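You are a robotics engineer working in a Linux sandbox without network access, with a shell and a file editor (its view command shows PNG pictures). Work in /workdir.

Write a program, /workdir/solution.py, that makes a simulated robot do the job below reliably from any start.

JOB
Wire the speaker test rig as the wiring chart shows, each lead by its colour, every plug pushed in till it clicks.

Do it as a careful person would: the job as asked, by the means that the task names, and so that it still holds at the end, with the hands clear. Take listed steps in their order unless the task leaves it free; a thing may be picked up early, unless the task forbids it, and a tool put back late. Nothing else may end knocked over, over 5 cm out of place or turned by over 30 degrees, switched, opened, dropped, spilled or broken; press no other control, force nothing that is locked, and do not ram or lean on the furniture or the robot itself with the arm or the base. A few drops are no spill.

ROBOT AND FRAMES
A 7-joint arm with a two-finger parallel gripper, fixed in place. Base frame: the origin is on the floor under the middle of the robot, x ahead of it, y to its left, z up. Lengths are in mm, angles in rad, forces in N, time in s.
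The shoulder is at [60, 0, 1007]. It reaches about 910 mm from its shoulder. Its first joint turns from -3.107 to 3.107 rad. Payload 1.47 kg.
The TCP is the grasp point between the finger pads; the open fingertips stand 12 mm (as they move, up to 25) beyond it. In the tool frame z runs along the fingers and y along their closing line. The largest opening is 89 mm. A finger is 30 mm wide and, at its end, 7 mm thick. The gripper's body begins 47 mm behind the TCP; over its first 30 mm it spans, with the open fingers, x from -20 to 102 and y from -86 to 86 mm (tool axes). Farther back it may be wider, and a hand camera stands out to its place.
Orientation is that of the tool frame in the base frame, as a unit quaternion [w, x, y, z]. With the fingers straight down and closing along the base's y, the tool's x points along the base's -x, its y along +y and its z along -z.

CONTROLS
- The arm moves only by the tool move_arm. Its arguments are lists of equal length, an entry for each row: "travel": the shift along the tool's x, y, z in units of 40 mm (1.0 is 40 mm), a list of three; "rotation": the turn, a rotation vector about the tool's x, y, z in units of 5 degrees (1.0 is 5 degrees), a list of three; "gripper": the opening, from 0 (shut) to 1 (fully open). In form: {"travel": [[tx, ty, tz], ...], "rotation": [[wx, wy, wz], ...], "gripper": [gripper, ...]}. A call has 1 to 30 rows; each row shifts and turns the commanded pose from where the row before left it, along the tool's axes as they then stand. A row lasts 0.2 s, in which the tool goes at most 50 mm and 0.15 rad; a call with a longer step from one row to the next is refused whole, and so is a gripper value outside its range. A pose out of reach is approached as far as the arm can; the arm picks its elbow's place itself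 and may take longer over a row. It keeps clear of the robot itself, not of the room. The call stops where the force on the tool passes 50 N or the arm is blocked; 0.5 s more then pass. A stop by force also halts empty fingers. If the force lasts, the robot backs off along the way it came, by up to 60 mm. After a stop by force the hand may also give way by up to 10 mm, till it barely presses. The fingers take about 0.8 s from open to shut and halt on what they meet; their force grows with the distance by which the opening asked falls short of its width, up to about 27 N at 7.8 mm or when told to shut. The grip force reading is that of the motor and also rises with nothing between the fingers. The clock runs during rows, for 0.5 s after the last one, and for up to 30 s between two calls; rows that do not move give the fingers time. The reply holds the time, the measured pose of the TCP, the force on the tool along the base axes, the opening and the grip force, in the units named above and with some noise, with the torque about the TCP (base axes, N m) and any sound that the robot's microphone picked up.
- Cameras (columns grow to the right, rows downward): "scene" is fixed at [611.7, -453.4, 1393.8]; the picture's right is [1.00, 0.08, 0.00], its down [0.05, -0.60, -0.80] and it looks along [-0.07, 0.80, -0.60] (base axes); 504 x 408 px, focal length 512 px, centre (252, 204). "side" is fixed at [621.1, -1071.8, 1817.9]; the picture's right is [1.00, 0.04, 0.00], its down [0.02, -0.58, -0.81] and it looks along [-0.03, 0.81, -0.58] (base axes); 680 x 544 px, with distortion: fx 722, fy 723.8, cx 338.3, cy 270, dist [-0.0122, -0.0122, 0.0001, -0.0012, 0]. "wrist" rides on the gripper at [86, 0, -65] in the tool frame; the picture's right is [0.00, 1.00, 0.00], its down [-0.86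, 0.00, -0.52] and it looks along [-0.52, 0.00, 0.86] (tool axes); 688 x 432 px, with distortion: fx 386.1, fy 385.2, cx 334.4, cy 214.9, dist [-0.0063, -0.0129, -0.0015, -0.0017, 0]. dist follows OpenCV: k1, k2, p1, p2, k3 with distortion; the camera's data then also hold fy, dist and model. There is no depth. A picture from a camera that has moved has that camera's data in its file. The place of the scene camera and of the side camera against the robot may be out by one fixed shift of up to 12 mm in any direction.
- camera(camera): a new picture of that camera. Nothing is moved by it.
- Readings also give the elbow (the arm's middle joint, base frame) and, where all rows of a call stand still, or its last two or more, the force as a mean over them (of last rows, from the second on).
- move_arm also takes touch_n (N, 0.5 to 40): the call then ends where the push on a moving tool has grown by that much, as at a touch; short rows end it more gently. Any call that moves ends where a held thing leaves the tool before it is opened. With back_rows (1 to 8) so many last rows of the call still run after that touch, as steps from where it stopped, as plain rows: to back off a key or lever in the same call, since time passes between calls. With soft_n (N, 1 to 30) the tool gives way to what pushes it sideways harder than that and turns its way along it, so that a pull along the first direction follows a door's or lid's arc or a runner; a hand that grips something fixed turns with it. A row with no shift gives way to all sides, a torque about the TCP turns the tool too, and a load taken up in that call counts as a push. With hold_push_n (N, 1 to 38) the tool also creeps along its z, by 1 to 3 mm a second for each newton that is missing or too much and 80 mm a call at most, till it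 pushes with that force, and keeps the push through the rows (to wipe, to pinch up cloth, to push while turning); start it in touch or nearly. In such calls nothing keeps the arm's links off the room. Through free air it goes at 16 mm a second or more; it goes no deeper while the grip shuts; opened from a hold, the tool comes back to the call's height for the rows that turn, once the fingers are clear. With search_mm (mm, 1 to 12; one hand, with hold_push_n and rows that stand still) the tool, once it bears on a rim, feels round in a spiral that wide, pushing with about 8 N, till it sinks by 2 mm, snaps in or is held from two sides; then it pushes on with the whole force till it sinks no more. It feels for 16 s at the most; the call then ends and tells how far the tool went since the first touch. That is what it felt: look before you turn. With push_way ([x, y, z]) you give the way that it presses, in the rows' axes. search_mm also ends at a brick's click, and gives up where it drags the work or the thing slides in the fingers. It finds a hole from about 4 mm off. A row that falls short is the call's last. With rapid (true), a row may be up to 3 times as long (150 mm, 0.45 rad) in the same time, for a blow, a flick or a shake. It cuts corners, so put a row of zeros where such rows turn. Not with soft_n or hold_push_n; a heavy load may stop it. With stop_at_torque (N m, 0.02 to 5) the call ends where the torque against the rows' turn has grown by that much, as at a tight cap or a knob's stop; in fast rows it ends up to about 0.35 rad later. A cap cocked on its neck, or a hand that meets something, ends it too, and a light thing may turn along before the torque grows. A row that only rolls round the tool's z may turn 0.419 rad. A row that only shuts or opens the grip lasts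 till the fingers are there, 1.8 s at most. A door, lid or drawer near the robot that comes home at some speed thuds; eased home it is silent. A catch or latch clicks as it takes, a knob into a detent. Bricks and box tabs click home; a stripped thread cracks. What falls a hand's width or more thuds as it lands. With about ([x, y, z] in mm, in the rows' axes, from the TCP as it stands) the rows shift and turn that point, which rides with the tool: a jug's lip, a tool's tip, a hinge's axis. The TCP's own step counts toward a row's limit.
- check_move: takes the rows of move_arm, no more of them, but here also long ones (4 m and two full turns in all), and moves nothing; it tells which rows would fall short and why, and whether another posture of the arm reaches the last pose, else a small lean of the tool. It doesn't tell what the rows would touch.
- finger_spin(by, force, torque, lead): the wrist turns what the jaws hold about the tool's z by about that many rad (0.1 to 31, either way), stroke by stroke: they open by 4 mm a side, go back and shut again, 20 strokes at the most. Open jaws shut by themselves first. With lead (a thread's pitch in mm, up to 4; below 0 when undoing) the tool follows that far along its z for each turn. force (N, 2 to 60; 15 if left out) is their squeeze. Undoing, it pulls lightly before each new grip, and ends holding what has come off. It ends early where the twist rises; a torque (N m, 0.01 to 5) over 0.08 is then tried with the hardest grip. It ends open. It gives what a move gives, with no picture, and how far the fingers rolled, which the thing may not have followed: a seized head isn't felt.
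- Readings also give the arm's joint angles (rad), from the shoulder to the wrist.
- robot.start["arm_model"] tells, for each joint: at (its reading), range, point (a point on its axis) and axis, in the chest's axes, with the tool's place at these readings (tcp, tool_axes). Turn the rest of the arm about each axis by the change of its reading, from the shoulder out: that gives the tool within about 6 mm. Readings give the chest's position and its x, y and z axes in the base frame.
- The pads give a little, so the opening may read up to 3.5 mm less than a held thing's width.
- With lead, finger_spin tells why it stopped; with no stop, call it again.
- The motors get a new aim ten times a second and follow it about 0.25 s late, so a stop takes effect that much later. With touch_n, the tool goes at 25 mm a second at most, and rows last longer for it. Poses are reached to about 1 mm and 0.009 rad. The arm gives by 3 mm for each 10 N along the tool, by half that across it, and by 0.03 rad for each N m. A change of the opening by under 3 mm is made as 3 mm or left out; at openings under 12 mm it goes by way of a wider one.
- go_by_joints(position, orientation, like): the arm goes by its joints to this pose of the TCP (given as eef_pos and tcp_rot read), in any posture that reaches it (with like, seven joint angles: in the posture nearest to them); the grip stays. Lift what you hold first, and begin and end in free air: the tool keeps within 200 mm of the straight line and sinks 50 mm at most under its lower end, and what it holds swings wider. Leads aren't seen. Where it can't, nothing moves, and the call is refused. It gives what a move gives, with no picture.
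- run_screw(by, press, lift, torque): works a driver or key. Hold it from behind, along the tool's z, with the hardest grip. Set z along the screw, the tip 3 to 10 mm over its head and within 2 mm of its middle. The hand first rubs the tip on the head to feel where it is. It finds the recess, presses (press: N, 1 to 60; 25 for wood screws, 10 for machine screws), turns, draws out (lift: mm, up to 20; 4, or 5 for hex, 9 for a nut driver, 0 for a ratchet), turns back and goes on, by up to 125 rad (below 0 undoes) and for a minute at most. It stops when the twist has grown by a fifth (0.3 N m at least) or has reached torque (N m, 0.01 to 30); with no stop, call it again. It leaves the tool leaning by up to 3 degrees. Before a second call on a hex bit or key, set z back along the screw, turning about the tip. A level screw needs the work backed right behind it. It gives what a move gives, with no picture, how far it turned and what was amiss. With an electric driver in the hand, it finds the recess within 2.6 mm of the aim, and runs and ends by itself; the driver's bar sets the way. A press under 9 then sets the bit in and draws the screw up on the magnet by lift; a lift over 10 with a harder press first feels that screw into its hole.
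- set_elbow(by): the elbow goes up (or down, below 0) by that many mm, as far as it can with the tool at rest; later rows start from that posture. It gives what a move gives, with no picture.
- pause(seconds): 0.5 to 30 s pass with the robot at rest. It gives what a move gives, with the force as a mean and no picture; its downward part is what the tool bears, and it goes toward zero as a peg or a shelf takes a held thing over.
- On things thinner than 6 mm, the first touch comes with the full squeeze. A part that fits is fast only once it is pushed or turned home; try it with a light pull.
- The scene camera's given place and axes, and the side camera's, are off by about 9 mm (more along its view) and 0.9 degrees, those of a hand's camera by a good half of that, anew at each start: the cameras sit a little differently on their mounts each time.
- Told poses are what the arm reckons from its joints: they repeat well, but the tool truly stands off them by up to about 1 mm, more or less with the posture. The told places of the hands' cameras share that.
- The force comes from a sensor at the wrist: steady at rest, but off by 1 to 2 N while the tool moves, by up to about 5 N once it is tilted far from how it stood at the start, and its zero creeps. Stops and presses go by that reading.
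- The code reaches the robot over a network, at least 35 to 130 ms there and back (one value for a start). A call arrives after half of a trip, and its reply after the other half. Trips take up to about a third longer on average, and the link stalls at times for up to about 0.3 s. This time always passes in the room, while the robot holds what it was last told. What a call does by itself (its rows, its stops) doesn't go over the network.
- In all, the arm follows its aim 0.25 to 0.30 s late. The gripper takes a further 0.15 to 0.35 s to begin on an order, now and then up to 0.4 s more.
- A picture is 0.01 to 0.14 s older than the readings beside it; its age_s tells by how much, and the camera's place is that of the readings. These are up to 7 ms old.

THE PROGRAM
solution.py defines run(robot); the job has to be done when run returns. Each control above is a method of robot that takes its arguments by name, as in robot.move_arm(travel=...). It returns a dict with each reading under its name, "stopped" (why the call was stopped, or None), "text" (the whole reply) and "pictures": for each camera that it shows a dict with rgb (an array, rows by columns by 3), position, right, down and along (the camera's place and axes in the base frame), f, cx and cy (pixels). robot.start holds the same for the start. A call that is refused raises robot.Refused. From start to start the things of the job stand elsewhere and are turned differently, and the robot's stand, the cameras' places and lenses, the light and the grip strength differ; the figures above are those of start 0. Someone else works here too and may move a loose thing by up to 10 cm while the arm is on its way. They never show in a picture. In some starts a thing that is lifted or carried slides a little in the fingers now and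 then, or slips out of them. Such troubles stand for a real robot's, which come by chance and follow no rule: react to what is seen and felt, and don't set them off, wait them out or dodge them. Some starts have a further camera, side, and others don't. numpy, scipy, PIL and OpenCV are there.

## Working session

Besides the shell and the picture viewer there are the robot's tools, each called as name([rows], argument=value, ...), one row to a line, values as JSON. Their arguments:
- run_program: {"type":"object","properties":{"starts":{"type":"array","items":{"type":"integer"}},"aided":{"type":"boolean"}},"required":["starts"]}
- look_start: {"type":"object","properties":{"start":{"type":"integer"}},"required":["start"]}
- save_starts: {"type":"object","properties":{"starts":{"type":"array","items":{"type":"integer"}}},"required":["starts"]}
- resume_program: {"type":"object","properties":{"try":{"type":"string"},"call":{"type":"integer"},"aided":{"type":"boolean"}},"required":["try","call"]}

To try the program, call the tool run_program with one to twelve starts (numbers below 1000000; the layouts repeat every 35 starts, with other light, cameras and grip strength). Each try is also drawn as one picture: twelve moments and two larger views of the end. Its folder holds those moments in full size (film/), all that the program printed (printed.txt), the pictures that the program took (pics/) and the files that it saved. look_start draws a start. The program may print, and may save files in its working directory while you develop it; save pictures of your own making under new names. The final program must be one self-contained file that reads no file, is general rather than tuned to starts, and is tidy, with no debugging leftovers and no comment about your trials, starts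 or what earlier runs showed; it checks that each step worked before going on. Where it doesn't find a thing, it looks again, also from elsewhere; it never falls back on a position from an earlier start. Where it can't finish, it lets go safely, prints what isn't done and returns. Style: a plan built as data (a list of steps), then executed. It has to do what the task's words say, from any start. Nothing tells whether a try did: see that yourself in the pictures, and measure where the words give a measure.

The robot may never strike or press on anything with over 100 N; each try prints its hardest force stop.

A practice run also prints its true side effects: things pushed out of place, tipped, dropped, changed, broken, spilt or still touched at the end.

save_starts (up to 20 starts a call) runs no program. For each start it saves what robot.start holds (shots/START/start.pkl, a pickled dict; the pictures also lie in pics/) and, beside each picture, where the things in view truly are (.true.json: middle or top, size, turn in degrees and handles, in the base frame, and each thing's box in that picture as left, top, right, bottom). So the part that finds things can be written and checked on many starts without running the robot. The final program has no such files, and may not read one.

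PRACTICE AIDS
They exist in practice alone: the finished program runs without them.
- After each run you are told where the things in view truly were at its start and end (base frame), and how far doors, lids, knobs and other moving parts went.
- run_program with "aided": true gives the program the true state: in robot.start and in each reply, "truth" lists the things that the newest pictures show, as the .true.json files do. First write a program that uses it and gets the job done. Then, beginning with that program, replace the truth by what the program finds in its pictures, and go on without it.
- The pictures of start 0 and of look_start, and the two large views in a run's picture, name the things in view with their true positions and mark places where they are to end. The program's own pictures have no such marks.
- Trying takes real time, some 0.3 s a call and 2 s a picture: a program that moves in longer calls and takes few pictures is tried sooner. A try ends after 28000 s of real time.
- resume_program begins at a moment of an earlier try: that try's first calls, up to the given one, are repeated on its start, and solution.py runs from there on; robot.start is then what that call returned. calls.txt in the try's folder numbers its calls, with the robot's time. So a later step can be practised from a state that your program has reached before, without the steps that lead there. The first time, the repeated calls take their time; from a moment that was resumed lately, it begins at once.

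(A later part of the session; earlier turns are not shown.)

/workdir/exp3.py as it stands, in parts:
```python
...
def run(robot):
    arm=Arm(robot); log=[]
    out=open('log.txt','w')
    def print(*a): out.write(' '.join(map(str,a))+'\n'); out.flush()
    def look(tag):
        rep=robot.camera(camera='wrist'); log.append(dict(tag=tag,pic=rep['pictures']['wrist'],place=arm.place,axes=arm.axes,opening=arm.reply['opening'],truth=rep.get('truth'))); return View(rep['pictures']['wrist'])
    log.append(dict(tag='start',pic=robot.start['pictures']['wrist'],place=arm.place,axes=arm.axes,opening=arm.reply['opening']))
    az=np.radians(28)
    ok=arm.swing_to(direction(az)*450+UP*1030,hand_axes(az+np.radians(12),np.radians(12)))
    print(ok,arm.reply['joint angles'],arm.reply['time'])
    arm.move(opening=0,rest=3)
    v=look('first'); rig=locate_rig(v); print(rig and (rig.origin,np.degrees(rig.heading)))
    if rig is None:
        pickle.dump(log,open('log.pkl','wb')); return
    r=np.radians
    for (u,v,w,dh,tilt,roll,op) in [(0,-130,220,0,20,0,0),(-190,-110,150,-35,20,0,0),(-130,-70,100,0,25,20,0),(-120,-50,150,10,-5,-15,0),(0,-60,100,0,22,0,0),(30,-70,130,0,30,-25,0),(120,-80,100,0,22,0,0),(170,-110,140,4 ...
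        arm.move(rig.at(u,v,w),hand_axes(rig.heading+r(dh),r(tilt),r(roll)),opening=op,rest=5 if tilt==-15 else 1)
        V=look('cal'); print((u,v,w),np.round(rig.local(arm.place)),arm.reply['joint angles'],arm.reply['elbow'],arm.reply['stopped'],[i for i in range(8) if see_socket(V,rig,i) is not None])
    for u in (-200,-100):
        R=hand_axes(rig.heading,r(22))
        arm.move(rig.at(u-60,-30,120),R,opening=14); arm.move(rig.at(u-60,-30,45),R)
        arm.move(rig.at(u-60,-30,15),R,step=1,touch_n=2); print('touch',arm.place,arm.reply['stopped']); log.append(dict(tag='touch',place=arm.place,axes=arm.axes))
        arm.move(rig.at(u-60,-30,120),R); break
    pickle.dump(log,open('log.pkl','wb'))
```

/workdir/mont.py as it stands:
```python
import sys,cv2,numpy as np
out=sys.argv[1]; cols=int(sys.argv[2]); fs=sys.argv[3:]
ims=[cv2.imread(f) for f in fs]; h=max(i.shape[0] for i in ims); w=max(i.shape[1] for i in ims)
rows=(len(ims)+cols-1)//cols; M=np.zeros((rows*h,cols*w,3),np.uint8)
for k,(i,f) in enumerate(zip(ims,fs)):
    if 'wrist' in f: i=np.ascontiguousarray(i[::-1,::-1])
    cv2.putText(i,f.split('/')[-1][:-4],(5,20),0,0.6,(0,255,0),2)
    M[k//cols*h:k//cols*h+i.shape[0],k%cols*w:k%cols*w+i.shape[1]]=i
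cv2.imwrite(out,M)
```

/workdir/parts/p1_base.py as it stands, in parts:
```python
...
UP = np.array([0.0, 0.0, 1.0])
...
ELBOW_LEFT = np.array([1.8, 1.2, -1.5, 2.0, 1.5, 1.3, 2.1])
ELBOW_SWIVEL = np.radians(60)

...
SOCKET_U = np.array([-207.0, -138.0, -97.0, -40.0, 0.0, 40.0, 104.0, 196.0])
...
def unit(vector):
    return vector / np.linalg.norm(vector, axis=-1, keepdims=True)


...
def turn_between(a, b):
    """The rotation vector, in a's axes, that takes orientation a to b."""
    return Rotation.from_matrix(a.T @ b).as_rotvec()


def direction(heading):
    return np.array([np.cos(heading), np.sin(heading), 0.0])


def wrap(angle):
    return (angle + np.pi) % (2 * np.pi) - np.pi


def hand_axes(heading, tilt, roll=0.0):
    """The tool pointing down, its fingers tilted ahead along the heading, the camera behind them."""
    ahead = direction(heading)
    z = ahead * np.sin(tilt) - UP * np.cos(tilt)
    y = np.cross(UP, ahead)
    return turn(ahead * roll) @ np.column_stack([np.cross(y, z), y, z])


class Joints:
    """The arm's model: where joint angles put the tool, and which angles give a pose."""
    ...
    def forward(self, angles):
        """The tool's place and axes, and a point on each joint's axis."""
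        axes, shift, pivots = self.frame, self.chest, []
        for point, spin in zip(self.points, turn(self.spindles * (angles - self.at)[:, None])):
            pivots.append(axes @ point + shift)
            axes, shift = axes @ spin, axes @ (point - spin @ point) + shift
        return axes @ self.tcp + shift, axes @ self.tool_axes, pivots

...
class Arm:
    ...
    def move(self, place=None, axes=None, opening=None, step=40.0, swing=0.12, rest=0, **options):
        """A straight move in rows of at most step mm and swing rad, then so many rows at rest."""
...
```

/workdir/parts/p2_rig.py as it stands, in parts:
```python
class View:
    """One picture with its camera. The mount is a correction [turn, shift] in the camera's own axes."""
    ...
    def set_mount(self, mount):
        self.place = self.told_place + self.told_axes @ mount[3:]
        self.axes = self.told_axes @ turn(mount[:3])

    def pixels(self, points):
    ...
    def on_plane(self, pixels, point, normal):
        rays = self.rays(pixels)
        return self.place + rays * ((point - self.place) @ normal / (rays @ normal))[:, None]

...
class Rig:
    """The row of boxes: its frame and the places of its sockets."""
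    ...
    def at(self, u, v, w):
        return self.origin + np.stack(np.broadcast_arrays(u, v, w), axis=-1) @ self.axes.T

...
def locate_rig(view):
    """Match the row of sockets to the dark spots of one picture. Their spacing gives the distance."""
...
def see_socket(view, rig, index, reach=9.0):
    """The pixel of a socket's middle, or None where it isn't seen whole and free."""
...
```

run_program(starts=[0,4,10,15], aided=true)

```text
start 0: the program ran to its end; ended at 11 s after 9 calls; force stops 0; side effects: none; picture: runs/008_start0/film.png
truly, at the start (base frame, mm): white lead middle [621.0, 112.0, 743.0]; white plug middle [663.0, 197.0, 747.0], turned -43.0 degrees; white plug middle [703.0, 161.0, 747.0], turned -43.0 degrees; yellow lead middle [462.0, 245.0, 743.0]; yellow plug middle [495.0, 334.0, 747.0], turned -37.0 degrees; yellow plug middle [538.0, 301.0, 747.0], turned -37.0 degrees; blue lead middle [708.0, 15.0, 743.0]; blue plug middle [721.0, 109.0, 747.0], turned -25.0 degrees; blue plug middle [771.0, 86.0, 747.0], turned -25.0 degrees; red lead middle [514.0, 177.0, 743.0]; red plug middle [569.0, 255.0, 747.0], turned -52.0 degrees; red plug middle [602.0, 212.0, 747.0], turned -52.0 degrees
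truly, at the end (base frame, mm): white lead middle [621.0, 112.0, 743.0]; white plug middle [663.0, 197.0, 747.0], turned -43.0 degrees; white plug middle [703.0, 161.0, 747.0], turned -43.0 degrees; yellow lead middle [462.0, 245.0, 743.0]; yellow plug middle [495.0, 334.0, 747.0], turned -37.0 degrees; yellow plug middle [538.0, 301.0, 747.0], turned -37.0 degrees; blue lead middle [708.0, 15.0, 743.0]; blue plug middle [721.0, 109.0, 747.0], turned -25.0 degrees; blue plug middle [771.0, 86.0, 747.0], turned -25.0 degrees; red lead middle [514.0, 177.0, 743.0]; red plug middle [569.0, 255.0, 747.0], turned -52.0 degrees; red plug middle [602.0, 212.0, 747.0], turned -52.0 degrees

start 4: the program ran to its end; ended at 9 s after 7 calls; force stops 0; side effects: none; picture: runs/008_start4/film.png
truly, at the start (base frame, mm): white lead middle [475.0, 199.0, 743.0]; white plug middle [554.0, 251.0, 747.0], turned -73.0 degrees; white plug middle [570.0, 200.0, 747.0], turned -73.0 degrees; yellow lead middle [374.0, 314.0, 745.0]; yellow plug middle [404.0, 407.0, 747.0], turned -33.0 degrees; yellow plug middle [448.0, 370.0, 747.0], turned -35.0 degrees; blue lead middle [573.0, 89.0, 743.0]; blue plug middle [627.0, 167.0, 747.0], turned -51.0 degrees; blue plug middle [661.0, 125.0, 747.0], turned -51.0 degrees; red lead middle [446.0, 296.0, 743.0]; red plug middle [508.0, 369.0, 747.0], turned -56.0 degrees; red plug middle [537.0, 324.0, 747.0], turned -56.0 degrees
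truly, at the end (base frame, mm): white lead middle [475.0, 199.0, 743.0]; white plug middle [554.0, 251.0, 747.0], turned -73.0 degrees; white plug middle [570.0, 200.0, 747.0], turned -73.0 degrees; yellow lead middle [374.0, 314.0, 745.0]; yellow plug middle [404.0, 407.0, 747.0], turned -33.0 degrees; yellow plug middle [448.0, 370.0, 747.0], turned -35.0 degrees; blue lead middle [573.0, 89.0, 743.0]; blue plug middle [627.0, 167.0, 747.0], turned -51.0 degrees; blue plug middle [661.0, 125.0, 747.0], turned -51.0 degrees; red lead middle [446.0, 296.0, 743.0]; red plug middle [508.0, 369.0, 747.0], turned -56.0 degrees; red plug middle [537.0, 324.0, 747.0], turned -56.0 degrees

start 10: the program ran to its end; ended at 11 s after 9 calls; force stops 0; side effects: none; picture: runs/008_start10/film.png
truly, at the start (base frame, mm): white lead middle [415.0, 95.0, 743.0]; white plug middle [480.0, 164.0, 747.0], turned -60.0 degrees; white plug middle [507.0, 117.0, 747.0], turned -60.0 degrees; yellow lead middle [260.0, 206.0, 743.0]; yellow plug middle [275.0, 301.0, 747.0], turned -24.0 degrees; yellow plug middle [322.0, 277.0, 747.0], turned -26.0 degrees; blue lead middle [556.0, 2.0, 743.0]; blue plug middle [562.0, 97.0, 747.0], turned -20.0 degrees; blue plug middle [612.0, 78.0, 747.0], turned -20.0 degrees; red lead middle [326.0, 154.0, 743.0]; red plug middle [391.0, 224.0, 747.0], turned -57.0 degrees; red plug middle [401.0, 196.0, 747.0], turned -42.0 degrees
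truly, at the end (base frame, mm): white lead middle [415.0, 95.0, 743.0]; white plug middle [480.0, 164.0, 747.0], turned -60.0 degrees; white plug middle [507.0, 117.0, 747.0], turned -60.0 degrees; yellow lead middle [260.0, 206.0, 743.0]; yellow plug middle [275.0, 301.0, 747.0], turned -24.0 degrees; yellow plug middle [322.0, 277.0, 747.0], turned -26.0 degrees; blue lead middle [556.0, 2.0, 743.0]; blue plug middle [562.0, 97.0, 747.0], turned -20.0 degrees; blue plug middle [612.0, 78.0, 747.0], turned -20.0 degrees; red lead middle [326.0, 154.0, 743.0]; red plug middle [391.0, 224.0, 747.0], turned -57.0 degrees; red plug middle [401.0, 196.0, 747.0], turned -42.0 degrees

start 15: the program ran to its end; ended at 50 s after 37 calls; force stops 0; side effects: none; picture: runs/008_start15/film.png
truly, at the start (base frame, mm): white lead middle [437.0, 109.0, 743.0]; white plug middle [488.0, 189.0, 747.0], turned -49.0 degrees; white plug middle [523.0, 148.0, 747.0], turned -49.0 degrees; yellow lead middle [342.0, 270.0, 743.0]; yellow plug middle [360.0, 362.0, 747.0], turned -28.0 degrees; yellow plug middle [408.0, 339.0, 747.0], turned -27.0 degrees; blue lead middle [470.0, 23.0, 743.0]; blue plug middle [533.0, 93.0, 747.0], turned -58.0 degrees; blue plug middle [561.0, 48.0, 747.0], turned -58.0 degrees; red lead middle [396.0, 210.0, 743.0]; red plug middle [452.0, 287.0, 747.0], turned -51.0 degrees; red plug middle [473.0, 254.0, 747.0], turned -44.0 degrees
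truly, at the end (base frame, mm): white lead middle [437.0, 109.0, 743.0]; white plug middle [488.0, 189.0, 747.0], turned -49.0 degrees; white plug middle [523.0, 148.0, 747.0], turned -49.0 degrees; yellow lead middle [342.0, 270.0, 743.0]; yellow plug middle [360.0, 362.0, 747.0], turned -28.0 degrees; yellow plug middle [408.0, 339.0, 747.0], turned -27.0 degrees; blue lead middle [470.0, 23.0, 743.0]; blue plug middle [533.0, 93.0, 747.0], turned -58.0 degrees; blue plug middle [561.0, 48.0, 747.0], turned -58.0 degrees; red lead middle [396.0, 210.0, 743.0]; red plug middle [452.0, 287.0, 747.0], turned -51.0 degrees; red plug middle [473.0, 254.0, 747.0], turned -44.0 degrees; duster middle [336.0, 631.0, 759.0], its own corners [[429.0, 670.0, 741.0], [370.0, 570.0, 741.0], [260.0, 644.0, 748.0], [341.0, 707.0, 751.0]], 18% lying open; wiring chart middle [656.0, 488.0, 873.0], turned -50.0 degrees
```

```bash
cd /workdir; cat runs/008_start{0,4,10,15}/log.txt; python3 mont.py tmp/a.png 2 $(for s in 0 4 10; do ls runs/008_start$s/pics/*wrist.png | tail -1; done) $(ls runs/008_start15/pics/*wrist.png | sed -n 2p)
```

```text
False [2.1, 0.569, -1.99, 1.918, 0.452, 1.721, 0.913] 8.2
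None
True [1.855, 0.693, -1.963, 1.908, 0.668, 1.808, 2.381] 6.6
None
False [2.203, 0.487, -2.018, 1.908, 0.387, 1.698, 1.009] 8.1
None
True [1.899, 0.733, -1.991, 1.981, 0.66, 1.768, 2.351] 6.7
(array([526.47922789, 290.36681915, 742.7122352 ]), np.float64(45.06600244257006))
(0, -130, 220) [  -1. -130.  220.] [2.032, 1.299, -2.063, 2.405, 1.354, 1.569, 1.902] [-21.0, 267.0, 1110.0] None [0, 1, 2, 3, 4, 5, 6, 7]
(-190, -110, 150) [-110. -119.  179.] [2.131, 2.042, -2.14, 2.492, 1.674, 1.993, 2.566] [-48.0, 256.0, 899.1] None [0, 1, 2, 3, 4, 5, 6, 7]
(-130, -70, 100) [-130.  -70.  100.] [2.082, 1.854, -1.784, 2.519, 2.161, 2.004, 2.264] [-35.2, 273.0, 936.0] None [0, 1, 2, 3]
(-120, -50, 150) [-120.  -50.  151.] [1.993, 1.709, -1.948, 1.934, 1.332, 1.82, 2.197] [-15.1, 286.8, 985.9] None [0, 1, 2, 3, 4, 5, 6]
(0, -60, 100) [  0. -61. 100.] [1.902, 1.651, -1.751, 2.363, 1.868, 1.618, 1.939] [13.9, 294.1, 993.0] None [1, 2, 3, 4, 5, 6]
(30, -70, 130) [ 30. -70. 130.] [2.086, 0.672, -1.398, 2.45, 1.595, 0.222, 1.618] [12.0, 190.1, 1231.0] None [3, 4, 5, 6, 7]
(120, -80, 100) [120. -80. 100.] [1.477, 0.599, -1.293, 2.232, 1.265, 0.771, 1.71] [127.0, 172.0, 1241.0] None [3, 4, 5, 6, 7]
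(170, -110, 140) [ 170. -111.  140.] [1.114, 0.532, -1.21, 1.997, 0.956, 1.154, 1.108] [177.0, 126.0, 1249.9] None [1, 2, 3, 4, 5, 6, 7]
(60, -110, 200) [  60. -109.  200.] [1.433, 0.572, -1.442, 1.89, 0.791, 1.531, 2.105] [134.0, 156.1, 1250.1] None [0, 1, 2, 3, 4, 5, 6, 7]
(0, -120, 120) [  -0. -120.  120.] [2.318, 0.571, -1.796, 2.641, 1.7, 0.62, 1.531] [-2.9, 144.0, 1260.1] None [1, 2, 3, 4, 5, 6]
(-150, -110, 130) [-150. -110.  130.] [2.049, 0.639, -1.384, 2.044, 0.604, 1.326, 2.716] [22.0, 186.0, 1236.2] None []
(-150, -110, 130) [-150. -110.  130.] [2.049, 0.639, -1.386, 2.044, 0.604, 1.326, 2.717] [22.0, 186.0, 1236.2] None []
(-150, -110, 130) [-150. -110.  131.] [2.065, 0.639, -1.395, 2.051, 0.6, 1.319, 2.723] [19.0, 185.1, 1237.0] None []
touch [321.6 452.  768.7] stopped in row 21: the force on the tool changed by as much as was asked; the commanded pose now lies on the row's line, as far along as the tool got
```

View /workdir/tmp/a.png

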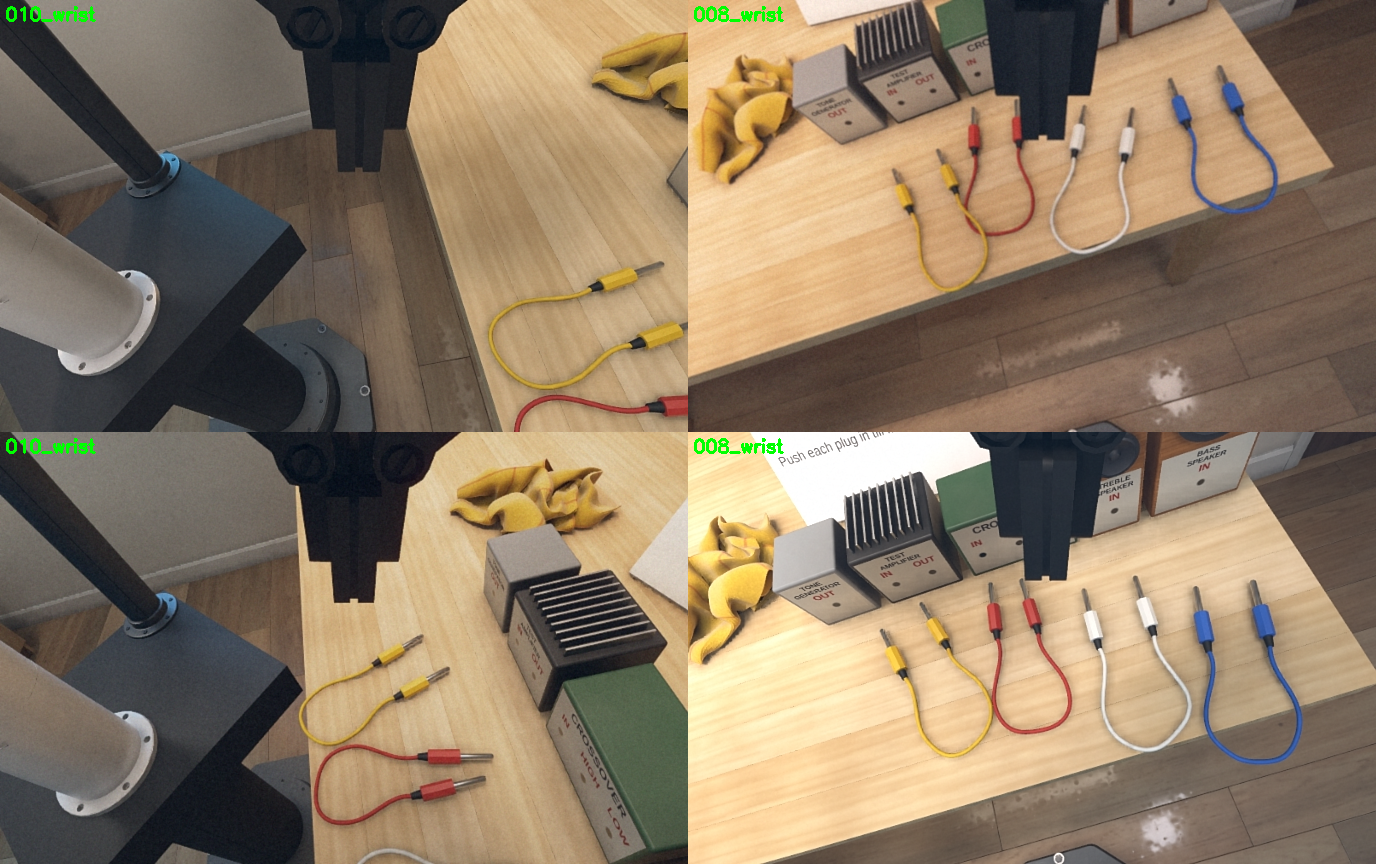

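```bash
cd /workdir; sed -i 's/ELBOW_SWIVEL = np.radians(60)/ELBOW_SWIVEL = np.radians(42)/; s/^ELBOW_LEFT = .*/ELBOW_LEFT = np.array([1.6, 0.8, -1.4, 2.0, 1.2, 1.1, 2.1])/' parts/p1_base.py
python3 - <<'EOF'
s=open('/workdir/exp3.py').read()
s=s.replace("direction(az)*450+UP*1030,hand_axes(az+np.radians(12),np.radians(12))","direction(az)*500+UP*1030,hand_axes(az+np.radians(12),np.radians(12))")
s=s.replace("arm.move(opening=0,rest=3)","arm.move(direction(az)*430+UP*1020,hand_axes(az+np.radians(12),np.radians(28)),opening=0,rest=1); print(arm.reply['joint angles'],arm.reply['elbow'])")
s=s.replace("arm.reply['stopped'],[i","arm.reply['stopped'],arm.reply.get('out of reach, approached as far as the arm can'),arm.reply['time'],[i")
s=s.replace("    pickle.dump(log,open('log.pkl','wb'))\n","""    for (u,v,w,dh) in [(90,-100,100,0),(90,-100,40,20),(90,-100,300,20),(-330,-80,300,0),(-330,-80,50,0),(-330,-110,50,-25),(-330,-110,50,25),(-330,-110,150,0),(-207,-60,70,0),(-150,-110,50,-30),(-150,-110,50,30),(-150,-110,300,0),(196,-100,300,0),(196,-100,70,0),(196,-100,50,-30),(196,-100,50,30),(0,-100,70,0)]:
        arm.move(rig.at(u,v,w+10),hand_axes(rig.heading+r(dh),r(22))); print((u,v,w,dh),arm.reply['joint angles'],arm.reply['elbow'],arm.reply['stopped'],arm.reply.get('out of reach, approached as far as the arm can'),arm.reply['time'])
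    pickle.dump(log,open('log.pkl','wb'))
""")
open('/workdir/exp3.py','w').write(s)
EOF
cat parts/p1_base.py parts/p2_rig.py exp3.py > solution.py
```

```text
(no output)
```

run_program(starts=[10,4], aided=true)

```text
start 10: the program ran to its end; ended at 85 s after 56 calls; force stops 0; side effects: none; picture: runs/009_start10/film.png
truly, at the start (base frame, mm): white lead middle [415.0, 95.0, 743.0]; white plug middle [480.0, 164.0, 747.0], turned -60.0 degrees; white plug middle [507.0, 117.0, 747.0], turned -60.0 degrees; yellow lead middle [260.0, 206.0, 743.0]; yellow plug middle [275.0, 301.0, 747.0], turned -24.0 degrees; yellow plug middle [322.0, 277.0, 747.0], turned -26.0 degrees; blue lead middle [556.0, 2.0, 743.0]; blue plug middle [562.0, 97.0, 747.0], turned -20.0 degrees; blue plug middle [612.0, 78.0, 747.0], turned -20.0 degrees; red lead middle [326.0, 154.0, 743.0]; red plug middle [391.0, 224.0, 747.0], turned -57.0 degrees; red plug middle [401.0, 196.0, 747.0], turned -42.0 degrees
truly, at the end (base frame, mm): white lead middle [415.0, 95.0, 743.0]; white plug middle [480.0, 164.0, 747.0], turned -60.0 degrees; white plug middle [507.0, 117.0, 747.0], turned -60.0 degrees; yellow lead middle [260.0, 206.0, 743.0]; yellow plug middle [275.0, 301.0, 747.0], turned -24.0 degrees; yellow plug middle [322.0, 277.0, 747.0], turned -26.0 degrees; blue lead middle [556.0, 2.0, 743.0]; blue plug middle [562.0, 97.0, 747.0], turned -20.0 degrees; blue plug middle [612.0, 78.0, 747.0], turned -20.0 degrees; red lead middle [326.0, 154.0, 743.0]; red plug middle [391.0, 224.0, 747.0], turned -57.0 degrees; red plug middle [401.0, 196.0, 747.0], turned -42.0 degrees; wiring chart middle [678.0, 522.0, 873.0], turned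 -26.0 degrees; duster middle [300.0, 596.0, 759.0], its own corners [[394.0, 634.0, 741.0], [334.0, 534.0, 741.0], [225.0, 609.0, 748.0], [305.0, 672.0, 751.0]], 18% lying open

start 4: the program ran to its end; ended at 86 s after 54 calls; force stops 0; side effects: none; picture: runs/009_start4/film.png
truly, at the start (base frame, mm): white lead middle [475.0, 199.0, 743.0]; white plug middle [554.0, 251.0, 747.0], turned -73.0 degrees; white plug middle [570.0, 200.0, 747.0], turned -73.0 degrees; yellow lead middle [374.0, 314.0, 745.0]; yellow plug middle [404.0, 407.0, 747.0], turned -33.0 degrees; yellow plug middle [448.0, 370.0, 747.0], turned -35.0 degrees; blue lead middle [573.0, 89.0, 743.0]; blue plug middle [627.0, 167.0, 747.0], turned -51.0 degrees; blue plug middle [661.0, 125.0, 747.0], turned -51.0 degrees; red lead middle [446.0, 296.0, 743.0]; red plug middle [508.0, 369.0, 747.0], turned -56.0 degrees; red plug middle [537.0, 324.0, 747.0], turned -56.0 degrees
truly, at the end (base frame, mm): white lead middle [475.0, 199.0, 743.0]; white plug middle [554.0, 251.0, 747.0], turned -73.0 degrees; white plug middle [570.0, 200.0, 747.0], turned -73.0 degrees; yellow lead middle [374.0, 314.0, 745.0]; yellow plug middle [404.0, 407.0, 747.0], turned -33.0 degrees; yellow plug middle [448.0, 370.0, 747.0], turned -35.0 degrees; blue lead middle [573.0, 89.0, 743.0]; blue plug middle [627.0, 167.0, 747.0], turned -51.0 degrees; blue plug middle [661.0, 125.0, 747.0], turned -51.0 degrees; red lead middle [446.0, 296.0, 743.0]; red plug middle [508.0, 369.0, 747.0], turned -56.0 degrees; red plug middle [537.0, 324.0, 747.0], turned -56.0 degrees; wiring chart middle [765.0, 621.0, 873.0], turned -58.0 degrees; duster middle [406.0, 702.0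, 759.0], its own corners [[500.0, 740.0, 741.0], [440.0, 640.0, 741.0], [331.0, 715.0, 748.0], [411.0, 778.0, 751.0]], 18% lying open
```

```bash
cd /workdir; cat runs/009_start{10,4}/log.txt | sed -e 's/None//g; s/\([0-9]\.[0-9][0-9]\)[0-9]*/\1/g; s/, / /g'
```

```text
False [2.22 0.57 -2.01 1.98 0.54 1.44 1.73] 9.8
[2.07 1.60 -2.34 2.53 1.4 1.84 2.00] [-48.0 276.0 1035.1]
(array([487.83 253.93 735.74]) np.float64(44.78))
(0 -130 220) [  -0. -130.  220.] [1.98 1.54 -2.17 2.55 1.39 1.80 1.79] [-18.1 284.8 1044.0]   16.4 [0 1 2 3 4 5 6 7]
(-190 -110 150) [ -82. -122.  190.] [2.13 2.05 -2.19 2.65 1.59 2.06 2.33] [-49.0 254.1 896.9]  row 3 (row 3: the arm would meet the robot's body; short by 14.0 mm and 0.03 rad) 18.3 [0 1 2 3 4 5 6 7]
(-130 -70 100) [ -84. -119.  187.] [2.13 2.05 -2.17 2.65 1.60 2.06 2.33] [-50.1 253.9 896.9]  row 1 (row 1: the arm would meet the robot's body; short by 24.0 mm and 0.08 rad) 19.3 [0 1 2 3 4 5 6 7]
(-120 -50 150) [-120.  -50.  150.] [2.09 1.86 -2.00 2.13 1.36 1.92 2.12] [-42.1 271.9 944.2]   21.6 [0 1 3 4 5]
(0 -60 100) [  1. -60. 100.] [2.00 1.66 -1.74 2.53 1.85 1.63 1.87] [-15.1 288.0 990.1]   23.6 [1 2 3 5 6]
(30 -70 130) [ 15. -65. 115.] [2.1 2.00 -1.75 2.63 2.00 1.67 1.92] [-31.9 259.0 892.9]  row 3 (row 3: the arm would meet the robot's body; short by 10.0 mm and 0.10 rad) 25.4 [2 3 4 5 6 7]
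(120 -80 100) [121. -80. 101.] [1.58 1.61 -1.75 2.39 1.85 1.72 1.59] [107.8 294.1 1003.1]   27.2 [3 4 5 7]
(170 -110 140) [ 169. -111.  139.] [1.19 1.49 -1.84 2.10 1.61 2.02 0.79] [213.9 252.1 1044.0]   29.4 [1 2 3 4 6 7]
(60 -110 200) [  60. -110.  200.] [1.33 1.47 -2.00 1.98 1.32 2.27 1.65] [173.0 270.9 1056.0]   31.8 [0 1 2 3 5 6 7]
(0 -120 120) [   0. -120.  120.] [2.62 0.52 -2.09 2.80 1.7 0.54 1.44] [-25.1 99.9 1274.0]   35.2 [1 2 3 4 5 6]
(-150 -110 130) [-150. -109.  130.] [2.30 0.45 -1.53 2.26 0.47 1.19 2.82] [11.0 132.0 1269.0]   39.0 []
(-150 -110 130) [-150. -109.  130.] [2.30 0.45 -1.53 2.26 0.46 1.19 2.81] [11.0 132.0 1269.0]   41.1 []
(-150 -110 130) [-149. -111.  130.] [2.33 0.45 -1.56 2.27 0.47 1.18 2.81] [8.9 128.9 1269.8]   43.1 []
touch [283.8 417.8 768.3] stopped in row 15: the force on the tool changed by as much as was asked; the commanded pose now lies on the row's line as far along as the tool got
(90 -100 100 0) [2.47 0.07 -2.19 2.58 0.75 0.34 1.96] [94.0 28.0 1301.0]   54.3
(90 -100 40 20) [2.50 -0.24 -2.29 2.53 0.54 0.25 1.66] [166.9 -31.2 1283.0]   56.4
(90 -100 300 20) [2.41 0.42 -2.42 2.18 0.67 1.20 1.75] [19.1 82.1 1289.9]   59.2
(-330 -80 300 0) [2.01 2.01 -2.72 2.14 1.75 2.42 2.73] [-44.0 266.0 924.1]   63.9
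(-330 -80 50 0) [2.01 2.02 -2.72 2.14 1.75 2.42 2.74] [-43.9 266.0 923.0]  row 1 (row 1: the arm would meet the robot's body; short by 34.0 mm and 0.0 rad) 65.5
(-330 -110 50 -25) [2.02 2.02 -2.71 2.14 1.75 2.42 2.74] [-44.9 265.1 921.0]  row 1 (row 1: the arm would meet the robot's body; short by 34.0 mm and 0.05 rad) 66.4
(-330 -110 50 25) [2.02 2.02 -2.71 2.14 1.75 2.42 2.74] [-44.9 265.1 921.0]  row 1 (row 1: the arm would meet the robot's body; short by 35.0 mm and 0.07 rad) 67.3
(-330 -110 150 0) [2.02 2.02 -2.71 2.14 1.75 2.42 2.74] [-44.9 265.1 921.0]  row 1 (row 1: the arm would meet the robot's body; short by 37.0 mm and 0.0 rad) 68.2
(-207 -60 70 0) [2.02 2.02 -2.71 2.14 1.75 2.42 2.74] [-44.9 265.1 921.0]  row 1 (row 1: the arm would meet the robot's body; short by 37.0 mm and 0.0 rad) 69.0
(-150 -110 50 -30) [2.02 2.02 -2.71 2.14 1.75 2.42 2.74] [-44.9 265.1 921.0]  row 1 (row 1: the arm would meet the robot's body; short by 38.0 mm and 0.07 rad) 69.9
(-150 -110 50 30) [2.02 2.02 -2.71 2.14 1.75 2.42 2.74] [-44.9 265.1 921.0]  row 1 (row 1: the arm would meet the robot's body; short by 38.0 mm and 0.07 rad) 70.8
(-150 -110 300 0) [2.06 1.79 -2.52 2.38 1.38 2.17 2.18] [-52.1 274.9 983.1]   73.2
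(196 -100 300 0) [1.22 1.25 -2.11 1.96 1.44 1.93 1.58] [193.9 237.9 1124.9]   75.7
(196 -100 70 0) [1.33 1.51 -1.66 2.27 1.84 1.65 1.44] [179.9 272.2 1029.0]   77.8
(196 -100 50 -30) [1.48 1.56 -1.58 2.34 1.90 1.41 1.99] [137.0 288.1 1009.0]   79.4
(196 -100 50 30) [1.16 1.51 -1.63 2.12 1.79 1.83 0.92] [223.0 248.2 1024.9]   82.7
(0 -100 70 0) [2.17 0.63 -1.63 2.64 1.49 0.67 1.71] [5.0 171.0 1244.0]   85.2
True [1.75 0.35 -1.72 1.82 0.59 1.67 2.50] 6.7
[2.05 1.61 -2.35 2.53 1.40 1.86 2.00] [-43.9 278.1 1031.0]
(array([590.98 359.76 746.55]) np.float64(45.42))
(0 -130 220) [   1. -130.  219.] [1.75 1.49 -2.01 2.10 1.59 1.77 2.02] [53.2 294.0 1049.9]   12.0 [0 1 2 3 4 5 6 7]
(-190 -110 150) [-173. -112.  156.] [2.10 1.94 -2.05 2.12 1.71 1.81 3.02] [-42.9 265.9 922.0]  row 6 (row 6: the arm would meet the robot's body; short by 18.0 mm and 0.05 rad) 14.5 [0 1 2 3 4 5 6 7]
(-130 -70 100) [-129.  -70.  100.] [1.92 1.60 -1.71 2.16 2.07 1.74 2.26] [8.0 293.2 1005.9]   16.8 [0 1 2 3]
(-120 -50 150) [-120.  -50.  150.] [1.70 1.7 -2.01 1.51 1.46 1.88 2.33] [69.0 297.0 992.1]   19.2 [0 1 2 3 4 5]
(0 -60 100) [ -1. -61.  99.] [1.70 1.71 -1.78 2.02 1.95 1.64 2.10] [73.2 296.1 975.0]   21.3 [1 2 3 4 5 6]
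(30 -70 130) [ 30. -70. 130.] [1.93 1.71 -1.68 2.17 1.88 1.12 1.96] [6.0 291.0 970.9]   23.1 [3 4 5 6 7]
(120 -80 100) [120. -79. 100.] [1.43 1.44 -1.64 1.90 1.79 1.48 1.85] [152.0 280.0 1048.0]   25.0 [3 4 5 6 7]
(170 -110 140) [ 170. -110.  140.] [1.10 1.33 -1.67 1.64 1.64 1.81 1.14] [233.0 230.1 1081.0]   27.2 [1 2 3 4 5 6 7]
(60 -110 200) [  60. -110.  200.] [1.18 1.24 -1.74 1.45 1.41 2.08 2.08] [210.0 234.8 1110.0]   29.7 [0 1 2 3 4 5 6 7]
(0 -120 120) [  -0. -120.  120.] [1.93 1.55 -1.70 2.39 2.04 1.46 1.88] [3.1 292.0 1017.9]   31.9 [1 2 3 4 5 6]
(-150 -110 130) [-150. -110.  129.] [1.74 1.45 -1.77 1.56 1.28 1.97 2.46] [60.1 293.9 1051.9]   35.4 []
(-150 -110 130) [-150. -110.  130.] [1.73 1.44 -1.76 1.54 1.27 1.98 2.46] [63.1 294.0 1054.1]   37.4 []
(-150 -110 130) [-150. -110.  130.] [1.74 1.44 -1.76 1.55 1.28 1.98 2.46] [62.1 294.1 1053.9]   39.4 []
touch [383.3 520.4 769.1] stopped in row 26: the force on the tool changed by as much as was asked; the commanded pose now lies on the row's line as far along as the tool got
(90 -100 100 0) [1.27 0.51 -0.96 2.05 1.03 0.64 1.98] [149.8 149.0 1247.9]   53.2
(90 -100 40 20) [1.05 0.60 -0.76 2.0 1.16 0.70 1.50] [189.9 153.8 1225.9]   54.5
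(90 -100 300 20) [1.31 0.23 -1.12 1.72 0.57 1.12 2.02] [128.9 76.2 1286.0]   57.3
(-330 -80 300 0) [2.07 1.58 -2.26 1.69 1.65 1.91 2.79] [-45.8 277.0 1037.0]   61.9
(-330 -80 50 0) [2.14 2.05 -2.16 1.97 2.02 1.89 2.84] [-49.9 253.0 895.9]  row 5 (row 5: the arm would meet the robot's body; short by 19.0 mm and 0.0 rad) 63.7
(-330 -110 50 -25) [2.14 2.05 -2.16 1.97 2.01 1.89 2.85] [-51.1 253.1 895.9]  row 1 (row 1: the arm would meet the robot's body; short by 22.0 mm and 0.10 rad) 64.6
(-330 -110 50 25) [2.14 2.06 -2.16 1.98 2.02 1.89 2.84] [-51.1 252.1 895.0]  row 1 (row 1: the arm would meet the robot's body; short by 22.0 mm and 0.10 rad) 65.5
(-330 -110 150 0) [2.15 2.06 -2.16 1.99 2.01 1.89 2.84] [-53.0 252.2 895.1]  row 1 (row 1: the arm would meet the robot's body; short by 30.0 mm and 0.0 rad) 66.6
(-207 -60 70 0) [2.11 1.97 -1.85 2.07 2.04 1.68 2.56] [-40.1 261.1 906.1]   68.8
(-150 -110 50 -30) [2.14 2.05 -1.86 2.13 2.03 1.70 2.71] [-42.0 251.9 885.1]  row 2 (row 2: the arm would meet the robot's body; short by 7.0 mm and 0.05 rad) 70.7
(-150 -110 50 30) [2.06 1.81 -1.72 2.25 2.06 1.79 1.77] [-30.9 276.1 944.1]   72.6
(-150 -110 300 0) [1.95 1.51 -2.23 1.95 1.53 1.89 2.36] [-11.0 284.9 1056.1]   74.7
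(196 -100 300 0) [1.10 1.20 -1.93 1.51 1.59 1.82 1.92] [223.9 217.0 1128.0]   77.9
(196 -100 70 0) [1.22 1.50 -1.62 1.82 1.86 1.53 1.75] [206.9 258.4 1030.1]   80.6
(196 -100 50 -30) [1.34 1.58 -1.60 1.88 1.85 1.34 2.31] [176.0 273.9 1004.8]   82.2
(196 -100 50 30) [1.06 1.50 -1.60 1.66 1.86 1.72 1.25] [247.1 230.9 1029.2]   84.7
(0 -100 70 0) [1.82 1.55 -1.66 2.17 1.84 1.47 1.98] [38.1 297.0 1018.0]   86.4
```

```bash
cd /workdir; cat > t4.py <<'EOF'
exec(open('parts/p1_base.py').read()+open('parts/p2_rig.py').read())
import pickle,time
np.set_printoptions(suppress=True,linewidth=220)
for run,pts in [('008_start0',[(152,177),(130,185),(176,168),(108,325),(305,252),(290,225)]),('008_start10',[(150,618-432),(303,692-432),(285,660-432)])]:
    L=pickle.load(open(f'runs/{run}/log.pkl','rb')); v=View(L[-1]['pic'])
    print(v.on_plane([(687-x,431-y) for x,y in pts],UP*742,UP).round().tolist())
J=Joints(pickle.load(open('shots/0/start.pkl','rb')))
def solve(place,axes,sw,q0):
    def misses(a):
        tcp,R,P=J.forward(a); line=unit(P[4]-P[1]); left=unit(np.cross(UP,line)); ua=P[3]-P[1]
        return np.r_[(tcp-place)/100,turn_between(R,axes),wrap(np.arctan2(ua@left,ua@np.cross(line,left))-sw)]
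    f=least_squares(misses,q0,max_nfev=60); return f.x,np.abs(f.fun).max()
for O in [(485,250),(585,360),(626,111),(665,285)]:
  rig=Rig([*O,740],np.radians(45))
  for u,v,w,t in [(-207,-25,56,22),(-207,-25,56,10),(-300,-100,30,22),(-300,-100,30,10),(-207,-80,280,22),(-207,-80,280,10)]:
    s=''; q=np.array([2.0,1.2,-1.4,2.2,1.5,1.1,2.3])
    for sw in [60,45,30,15]:
        q,e=solve(rig.at(u,v,w),hand_axes(rig.heading,np.radians(t)),np.radians(sw),q)
        s+=' | %d j6 %.1f j7 %.1f %s%s'%(sw,q[5],q[6],J.forward(q)[2][3][:2].round(-1).astype(int),'' if e<1e-3 else 'X')
    print(O,u,w,t,s)
EOF
python3 t4.py; python3 mont.py tmp/a.png 2 shots/2/pics/000_scene.png shots/34/pics/000_scene.png shots/2/pics/000_side.png shots/3/pics/000_side.png
```

```text
[[-95.0, 170.0, 742.0], [-117.0, 140.0, 742.0], [-71.0, 201.0, 742.0], [69.0, -1.0, 742.0], [213.0, 197.0, 742.0], [170.0, 216.0, 742.0]]
[[-87.0, 165.0, 742.0], [213.0, 197.0, 742.0], [162.0, 218.0, 742.0]]
(485, 250) -207 56 22  | 60 j6 0.8 j7 2.3 [-120  200] | 45 j6 0.6 j7 2.3 [-80 180] | 30 j6 0.3 j7 2.4 [-20 160] | 15 j6 0.1 j7 2.6 [ 40 130]
(485, 250) -207 56 10  | 60 j6 1.0 j7 2.5 [-90 220] | 45 j6 0.8 j7 2.5 [-50 190] | 30 j6 0.6 j7 2.7 [-10 170] | 15 j6 0.4 j7 2.9 [ 50 130]
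(485, 250) -300 30 22  | 60 j6 0.7 j7 2.6 [-180  120] | 45 j6 0.5 j7 2.6 [-140  120] | 30 j6 0.2 j7 2.6 [-80 130] | 15 j6 -0.0 j7 3.0 [-10 120]
(485, 250) -300 30 10  | 60 j6 0.9 j7 2.7 [-160  150] | 45 j6 0.7 j7 2.8 [-120  140] | 30 j6 0.5 j7 2.9 [-60 130] | 15 j6 0.3 j7 3.2 [ 10 120]
(485, 250) -207 280 22  | 60 j6 1.2 j7 2.7 [-160   90] | 45 j6 1.0 j7 2.8 [-130   40] | 30 j6 0.9 j7 3.0 [-90 -10] | 15 j6 0.8 j7 3.2 [-50 -50]
(485, 250) -207 280 10  | 60 j6 1.4 j7 2.7 [-130  120] | 45 j6 1.2 j7 2.8 [-100   80] | 30 j6 1.1 j7 3.0 [-70  30] | 15 j6 1.1 j7 3.2 [-20 -10]
(585, 360) -207 56 22  | 60 j6 0.8 j7 2.5 [-10 270] | 45 j6 0.6 j7 2.5 [ 20 250] | 30 j6 0.4 j7 2.6 [ 60 230] | 15 j6 0.3 j7 2.9 [110 200]
(585, 360) -207 56 10  | 60 j6 1.1 j7 2.6 [ 20 270] | 45 j6 0.9 j7 2.7 [ 50 260] | 30 j6 0.7 j7 2.8 [ 80 230] | 15 j6 0.6 j7 3.0 [130 200]
(585, 360) -300 30 22  | 60 j6 0.8 j7 2.6 [-90 230] | 45 j6 0.5 j7 2.6 [-60 220] | 30 j6 0.3 j7 2.8 [-10 210] | 15 j6 0.1 j7 3.2 [ 60 190]
(585, 360) -300 30 10  | 60 j6 1.0 j7 2.7 [-60 250] | 45 j6 0.8 j7 2.8 [-30 240] | 30 j6 0.6 j7 3.0 [ 10 220] | 15 j6 0.5 j7 3.2 [ 70 200]
(585, 360) -207 280 22  | 60 j6 1.2 j7 2.7 [-60 200] | 45 j6 1.0 j7 2.8 [-40 160] | 30 j6 0.9 j7 2.9 [-10 120] | 15 j6 0.8 j7 3.1 [40 80]
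(585, 360) -207 280 10  | 60 j6 1.4 j7 2.7 [-20 210] | 45 j6 1.3 j7 2.8 [  0 180] | 30 j6 1.2 j7 3.0 [ 30 140] | 15 j6 1.1 j7 3.1 [ 70 110]
(626, 111) -207 56 22  | 60 j6 1.0 j7 1.8 [ 10 260] | 45 j6 0.8 j7 1.8 [ 30 220] | 30 j6 0.5 j7 1.8 [ 70 180] | 15 j6 0.3 j7 1.9 [110 130]
(626, 111) -207 56 10  | 60 j6 1.1 j7 2.0 [ 30 260] | 45 j6 0.9 j7 2.0 [ 50 230] | 30 j6 0.7 j7 2.2 [ 80 180] | 15 j6 0.5 j7 2.4 [120 120]
(626, 111) -300 30 22  | 60 j6 0.9 j7 1.9 [-100  210] | 45 j6 0.6 j7 1.8 [-60 180] | 30 j6 0.4 j7 1.8 [-10 150] | 15 j6 0.2 j7 1.7 [ 50 120]
(626, 111) -300 30 10  | 60 j6 1.0 j7 2.1 [-80 220] | 45 j6 0.8 j7 2.1 [-50 190] | 30 j6 0.5 j7 2.2 [  0 160] | 15 j6 0.3 j7 2.4 [ 50 110]
(626, 111) -207 280 22  | 60 j6 1.3 j7 2.0 [-60 200] | 45 j6 1.1 j7 2.2 [-70 140] | 30 j6 1.0 j7 2.3 [-60  80] | 15 j6 0.9 j7 2.5 [-40  20]
(626, 111) -207 280 10  | 60 j6 1.5 j7 2.1 [-30 200] | 45 j6 1.3 j7 2.3 [-30 150] | 30 j6 1.2 j7 2.4 [-30 100] | 15 j6 1.1 j7 2.6 [-10  40]
(665, 285) -207 56 22  | 60 j6 0.9 j7 2.2 [ 40 280] | 45 j6 0.7 j7 2.2 [ 70 250] | 30 j6 0.5 j7 2.3 [100 220] | 15 j6 0.3 j7 2.5 [140 180]
(665, 285) -207 56 10  | 60 j6 1.1 j7 2.4 [ 70 280] | 45 j6 0.9 j7 2.5 [ 90 250] | 30 j6 0.7 j7 2.6 [120 220] | 15 j6 0.6 j7 2.8 [160 180]
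(665, 285) -300 30 22  | 60 j6 0.8 j7 2.3 [-60 250] | 45 j6 0.6 j7 2.3 [-20 230] | 30 j6 0.4 j7 2.4 [ 30 210] | 15 j6 0.2 j7 2.6 [ 80 180]
(665, 285) -300 30 10  | 60 j6 1.0 j7 2.5 [-30 260] | 45 j6 0.8 j7 2.5 [ 10 240] | 30 j6 0.6 j7 2.7 [ 50 220] | 15 j6 0.4 j7 2.9 [100 180]
(665, 285) -207 280 22  | 60 j6 1.2 j7 2.4 [-10 220] | 45 j6 1.0 j7 2.5 [  0 170] | 30 j6 0.9 j7 2.6 [ 20 130] | 15 j6 0.8 j7 2.8 [50 80]
(665, 285) -207 280 10  | 60 j6 1.4 j7 2.5 [ 30 220] | 45 j6 1.3 j7 2.6 [ 40 190] | 30 j6 1.2 j7 2.7 [ 60 140] | 15 j6 1.1 j7 2.9 [ 90 100]
```

View /workdir/tmp/a.png

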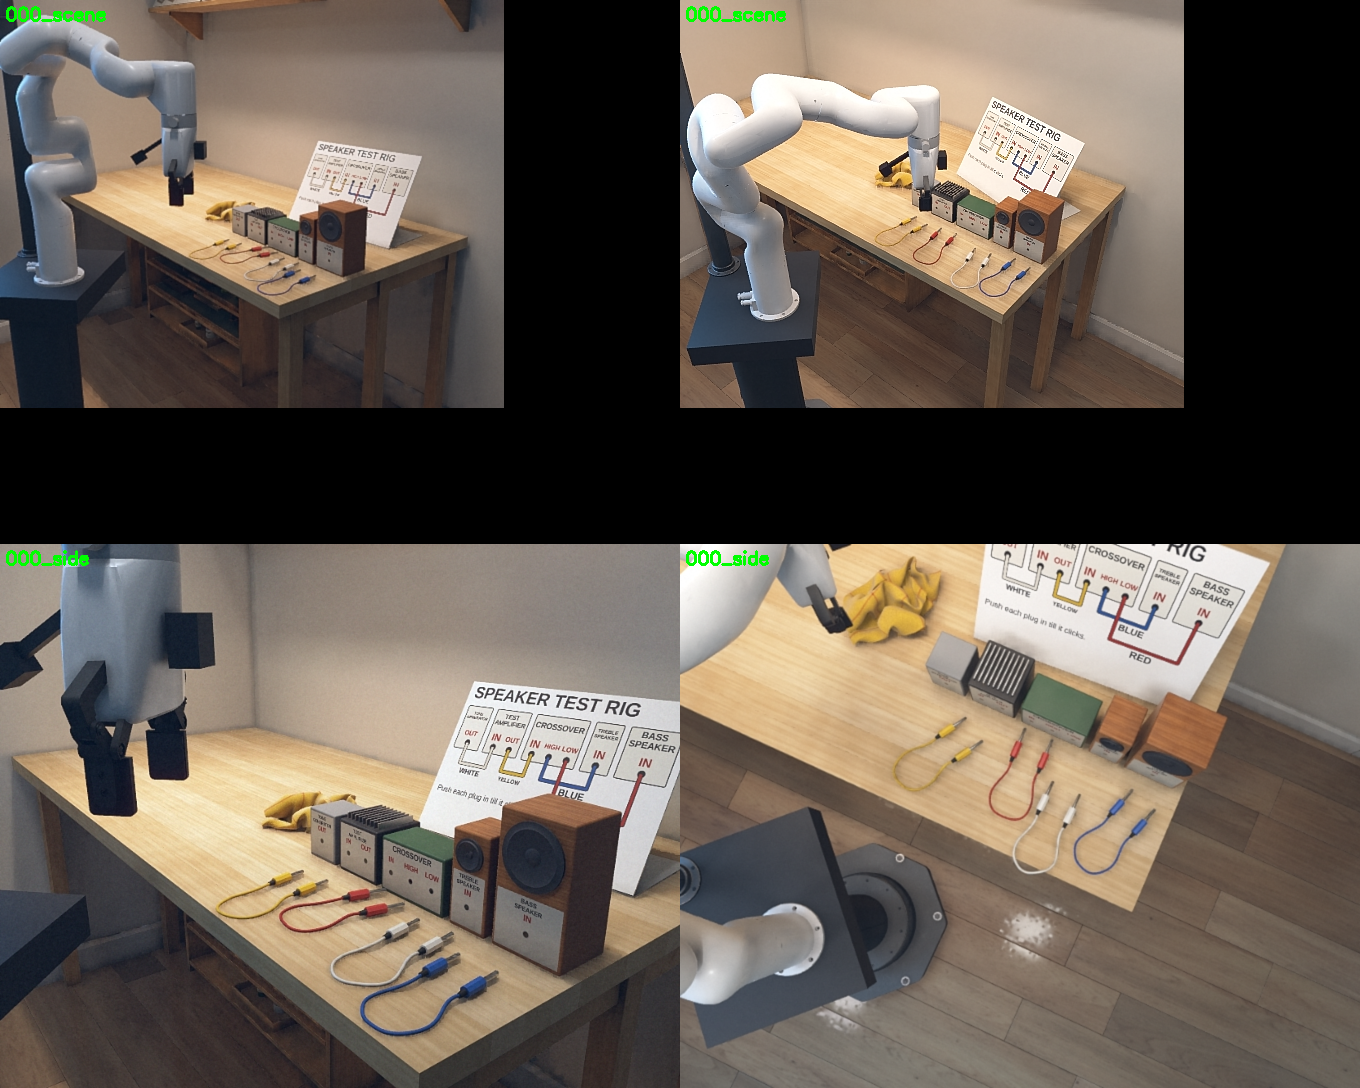

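```bash
cd /workdir; cat > t5.py <<'EOF'
exec(open('parts/p1_base.py').read()+open('parts/p2_rig.py').read())
import pickle,time
np.set_printoptions(suppress=True,linewidth=220,precision=2)
runs=['006_start0','006_start9','006_start10','008_start15','009_start10','009_start4']
D=[]
for run in runs:
    L=pickle.load(open(f'runs/{run}/log.pkl','rb'))
    rig=locate_rig(View([l for l in L if l['tag']=='first'][0]['pic']))
    obs=[]
    for l in L:
        if l['tag'] in('cal','first'):
            v=View(l['pic']); o=[(i,see_socket(v,rig,i)) for i in range(8)]; o=[a for a in o if a[1] is not None]
            if o: obs.append((v,np.array([a[0] for a in o]),np.array([a[1] for a in o])))
    D.append((rig,obs,L))
def res(x,detail=False):
    H=x[:24].reshape(8,3); out=[H[4],H[7,1:2]-H[0,1:2]]; 
    out=[o*10 for o in out]
    for k,(rig,obs,L) in enumerate(D):
        p=x[24+10*k:34+10*k]; R=Rig(rig.origin+p[6:9],rig.heading+p[9]/100); S=R.sockets+H@R.axes.T
        e=[]
        for v,idx,uv in obs:
            v.set_mount(p[:6]*[.01,.01,.01,1,1,1]); e.append((v.pixels(S[idx])-uv).ravel())
        out+=e
        if detail: print(runs[k],'rms',np.sqrt(np.mean(np.concatenate(e)**2)).round(2),'mount',p[:6],R.origin,np.degrees(R.heading).round(2),'views',np.array([np.sqrt(np.mean(a**2)) for a in e]).round(1), [l['place'][2] for l in L if l['tag']=='touch'])
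    return np.concatenate(out)
f=least_squares(res,np.zeros(24+10*len(D)),loss='soft_l1')
res(f.x,True); print((f.x[:24].reshape(8,3)+np.c_[SOCKET_U,np.zeros(8),np.full(8,34)]).T)
pickle.dump({r:f.x[24+10*k:30+10*k]*[.01,.01,.01,1,1,1] for k,r in enumerate(runs)},open('tmp/mounts.pkl','wb'))
EOF
python3 t5.py
```

```text
006_start0 rms 0.56 mount [ 0.62  0.55 -0.07  0.4   2.5  -0.8 ] [667.19 290.21 739.43] 45.02 views [0.2 0.2 0.6 0.7 0.9 0.4 0.2 0.6 0.5 0.9 0.6] [np.float64(770.4)]
006_start9 rms 1.2 mount [-0.75  0.91  0.67 -2.69 -5.34 -0.07] [628.7  113.08 739.65] 44.97 views [0.6 1.8 0.7 0.3 1.3 1.  2.  0.7 0.7 1.3 1.3] [np.float64(769.4)]
006_start10 rms 0.35 mount [-0.42  0.79  0.02 -1.25  1.64 -4.9 ] [487.91 255.17 738.92] 45.15 views [0.2 0.3 0.2 0.6 0.3 0.3 0.3 0.3 0.5 0.3 0.5] [np.float64(769.4)]
008_start15 rms 0.18 mount [ 0.16 -0.2   0.27  2.   -4.06 -1.41] [523.86 290.17 738.94] 44.94 views [0.1 0.1 0.1 0.2 0.1 0.2 0.1 0.3 0.3 0.1 0.2] [np.float64(768.7)]
009_start10 rms 0.44 mount [-0.35  0.29  0.06  0.36  1.99 -5.92] [487.03 253.82 738.89] 44.8 views [0.4 0.2 0.5 0.2 0.2 0.4 0.3 0.3 0.2 0.4 1.1] [np.float64(768.3)]
009_start4 rms 0.2 mount [-0.46 -0.52  0.43  0.84 -6.73  1.91] [594.55 359.97 739.02] 45.03 views [0.1 0.1 0.2 0.3 0.1 0.2 0.2 0.2 0.2 0.2 0.3] [np.float64(769.1)]
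[[-211.38 -140.37  -98.43  -41.     -0.     41.    104.46  196.38]
 [   0.17    0.07    0.16    0.01    0.      0.07    0.2     0.17]
 [  33.92   33.95   33.89   33.99   34.     33.92   33.85   33.89]]
```

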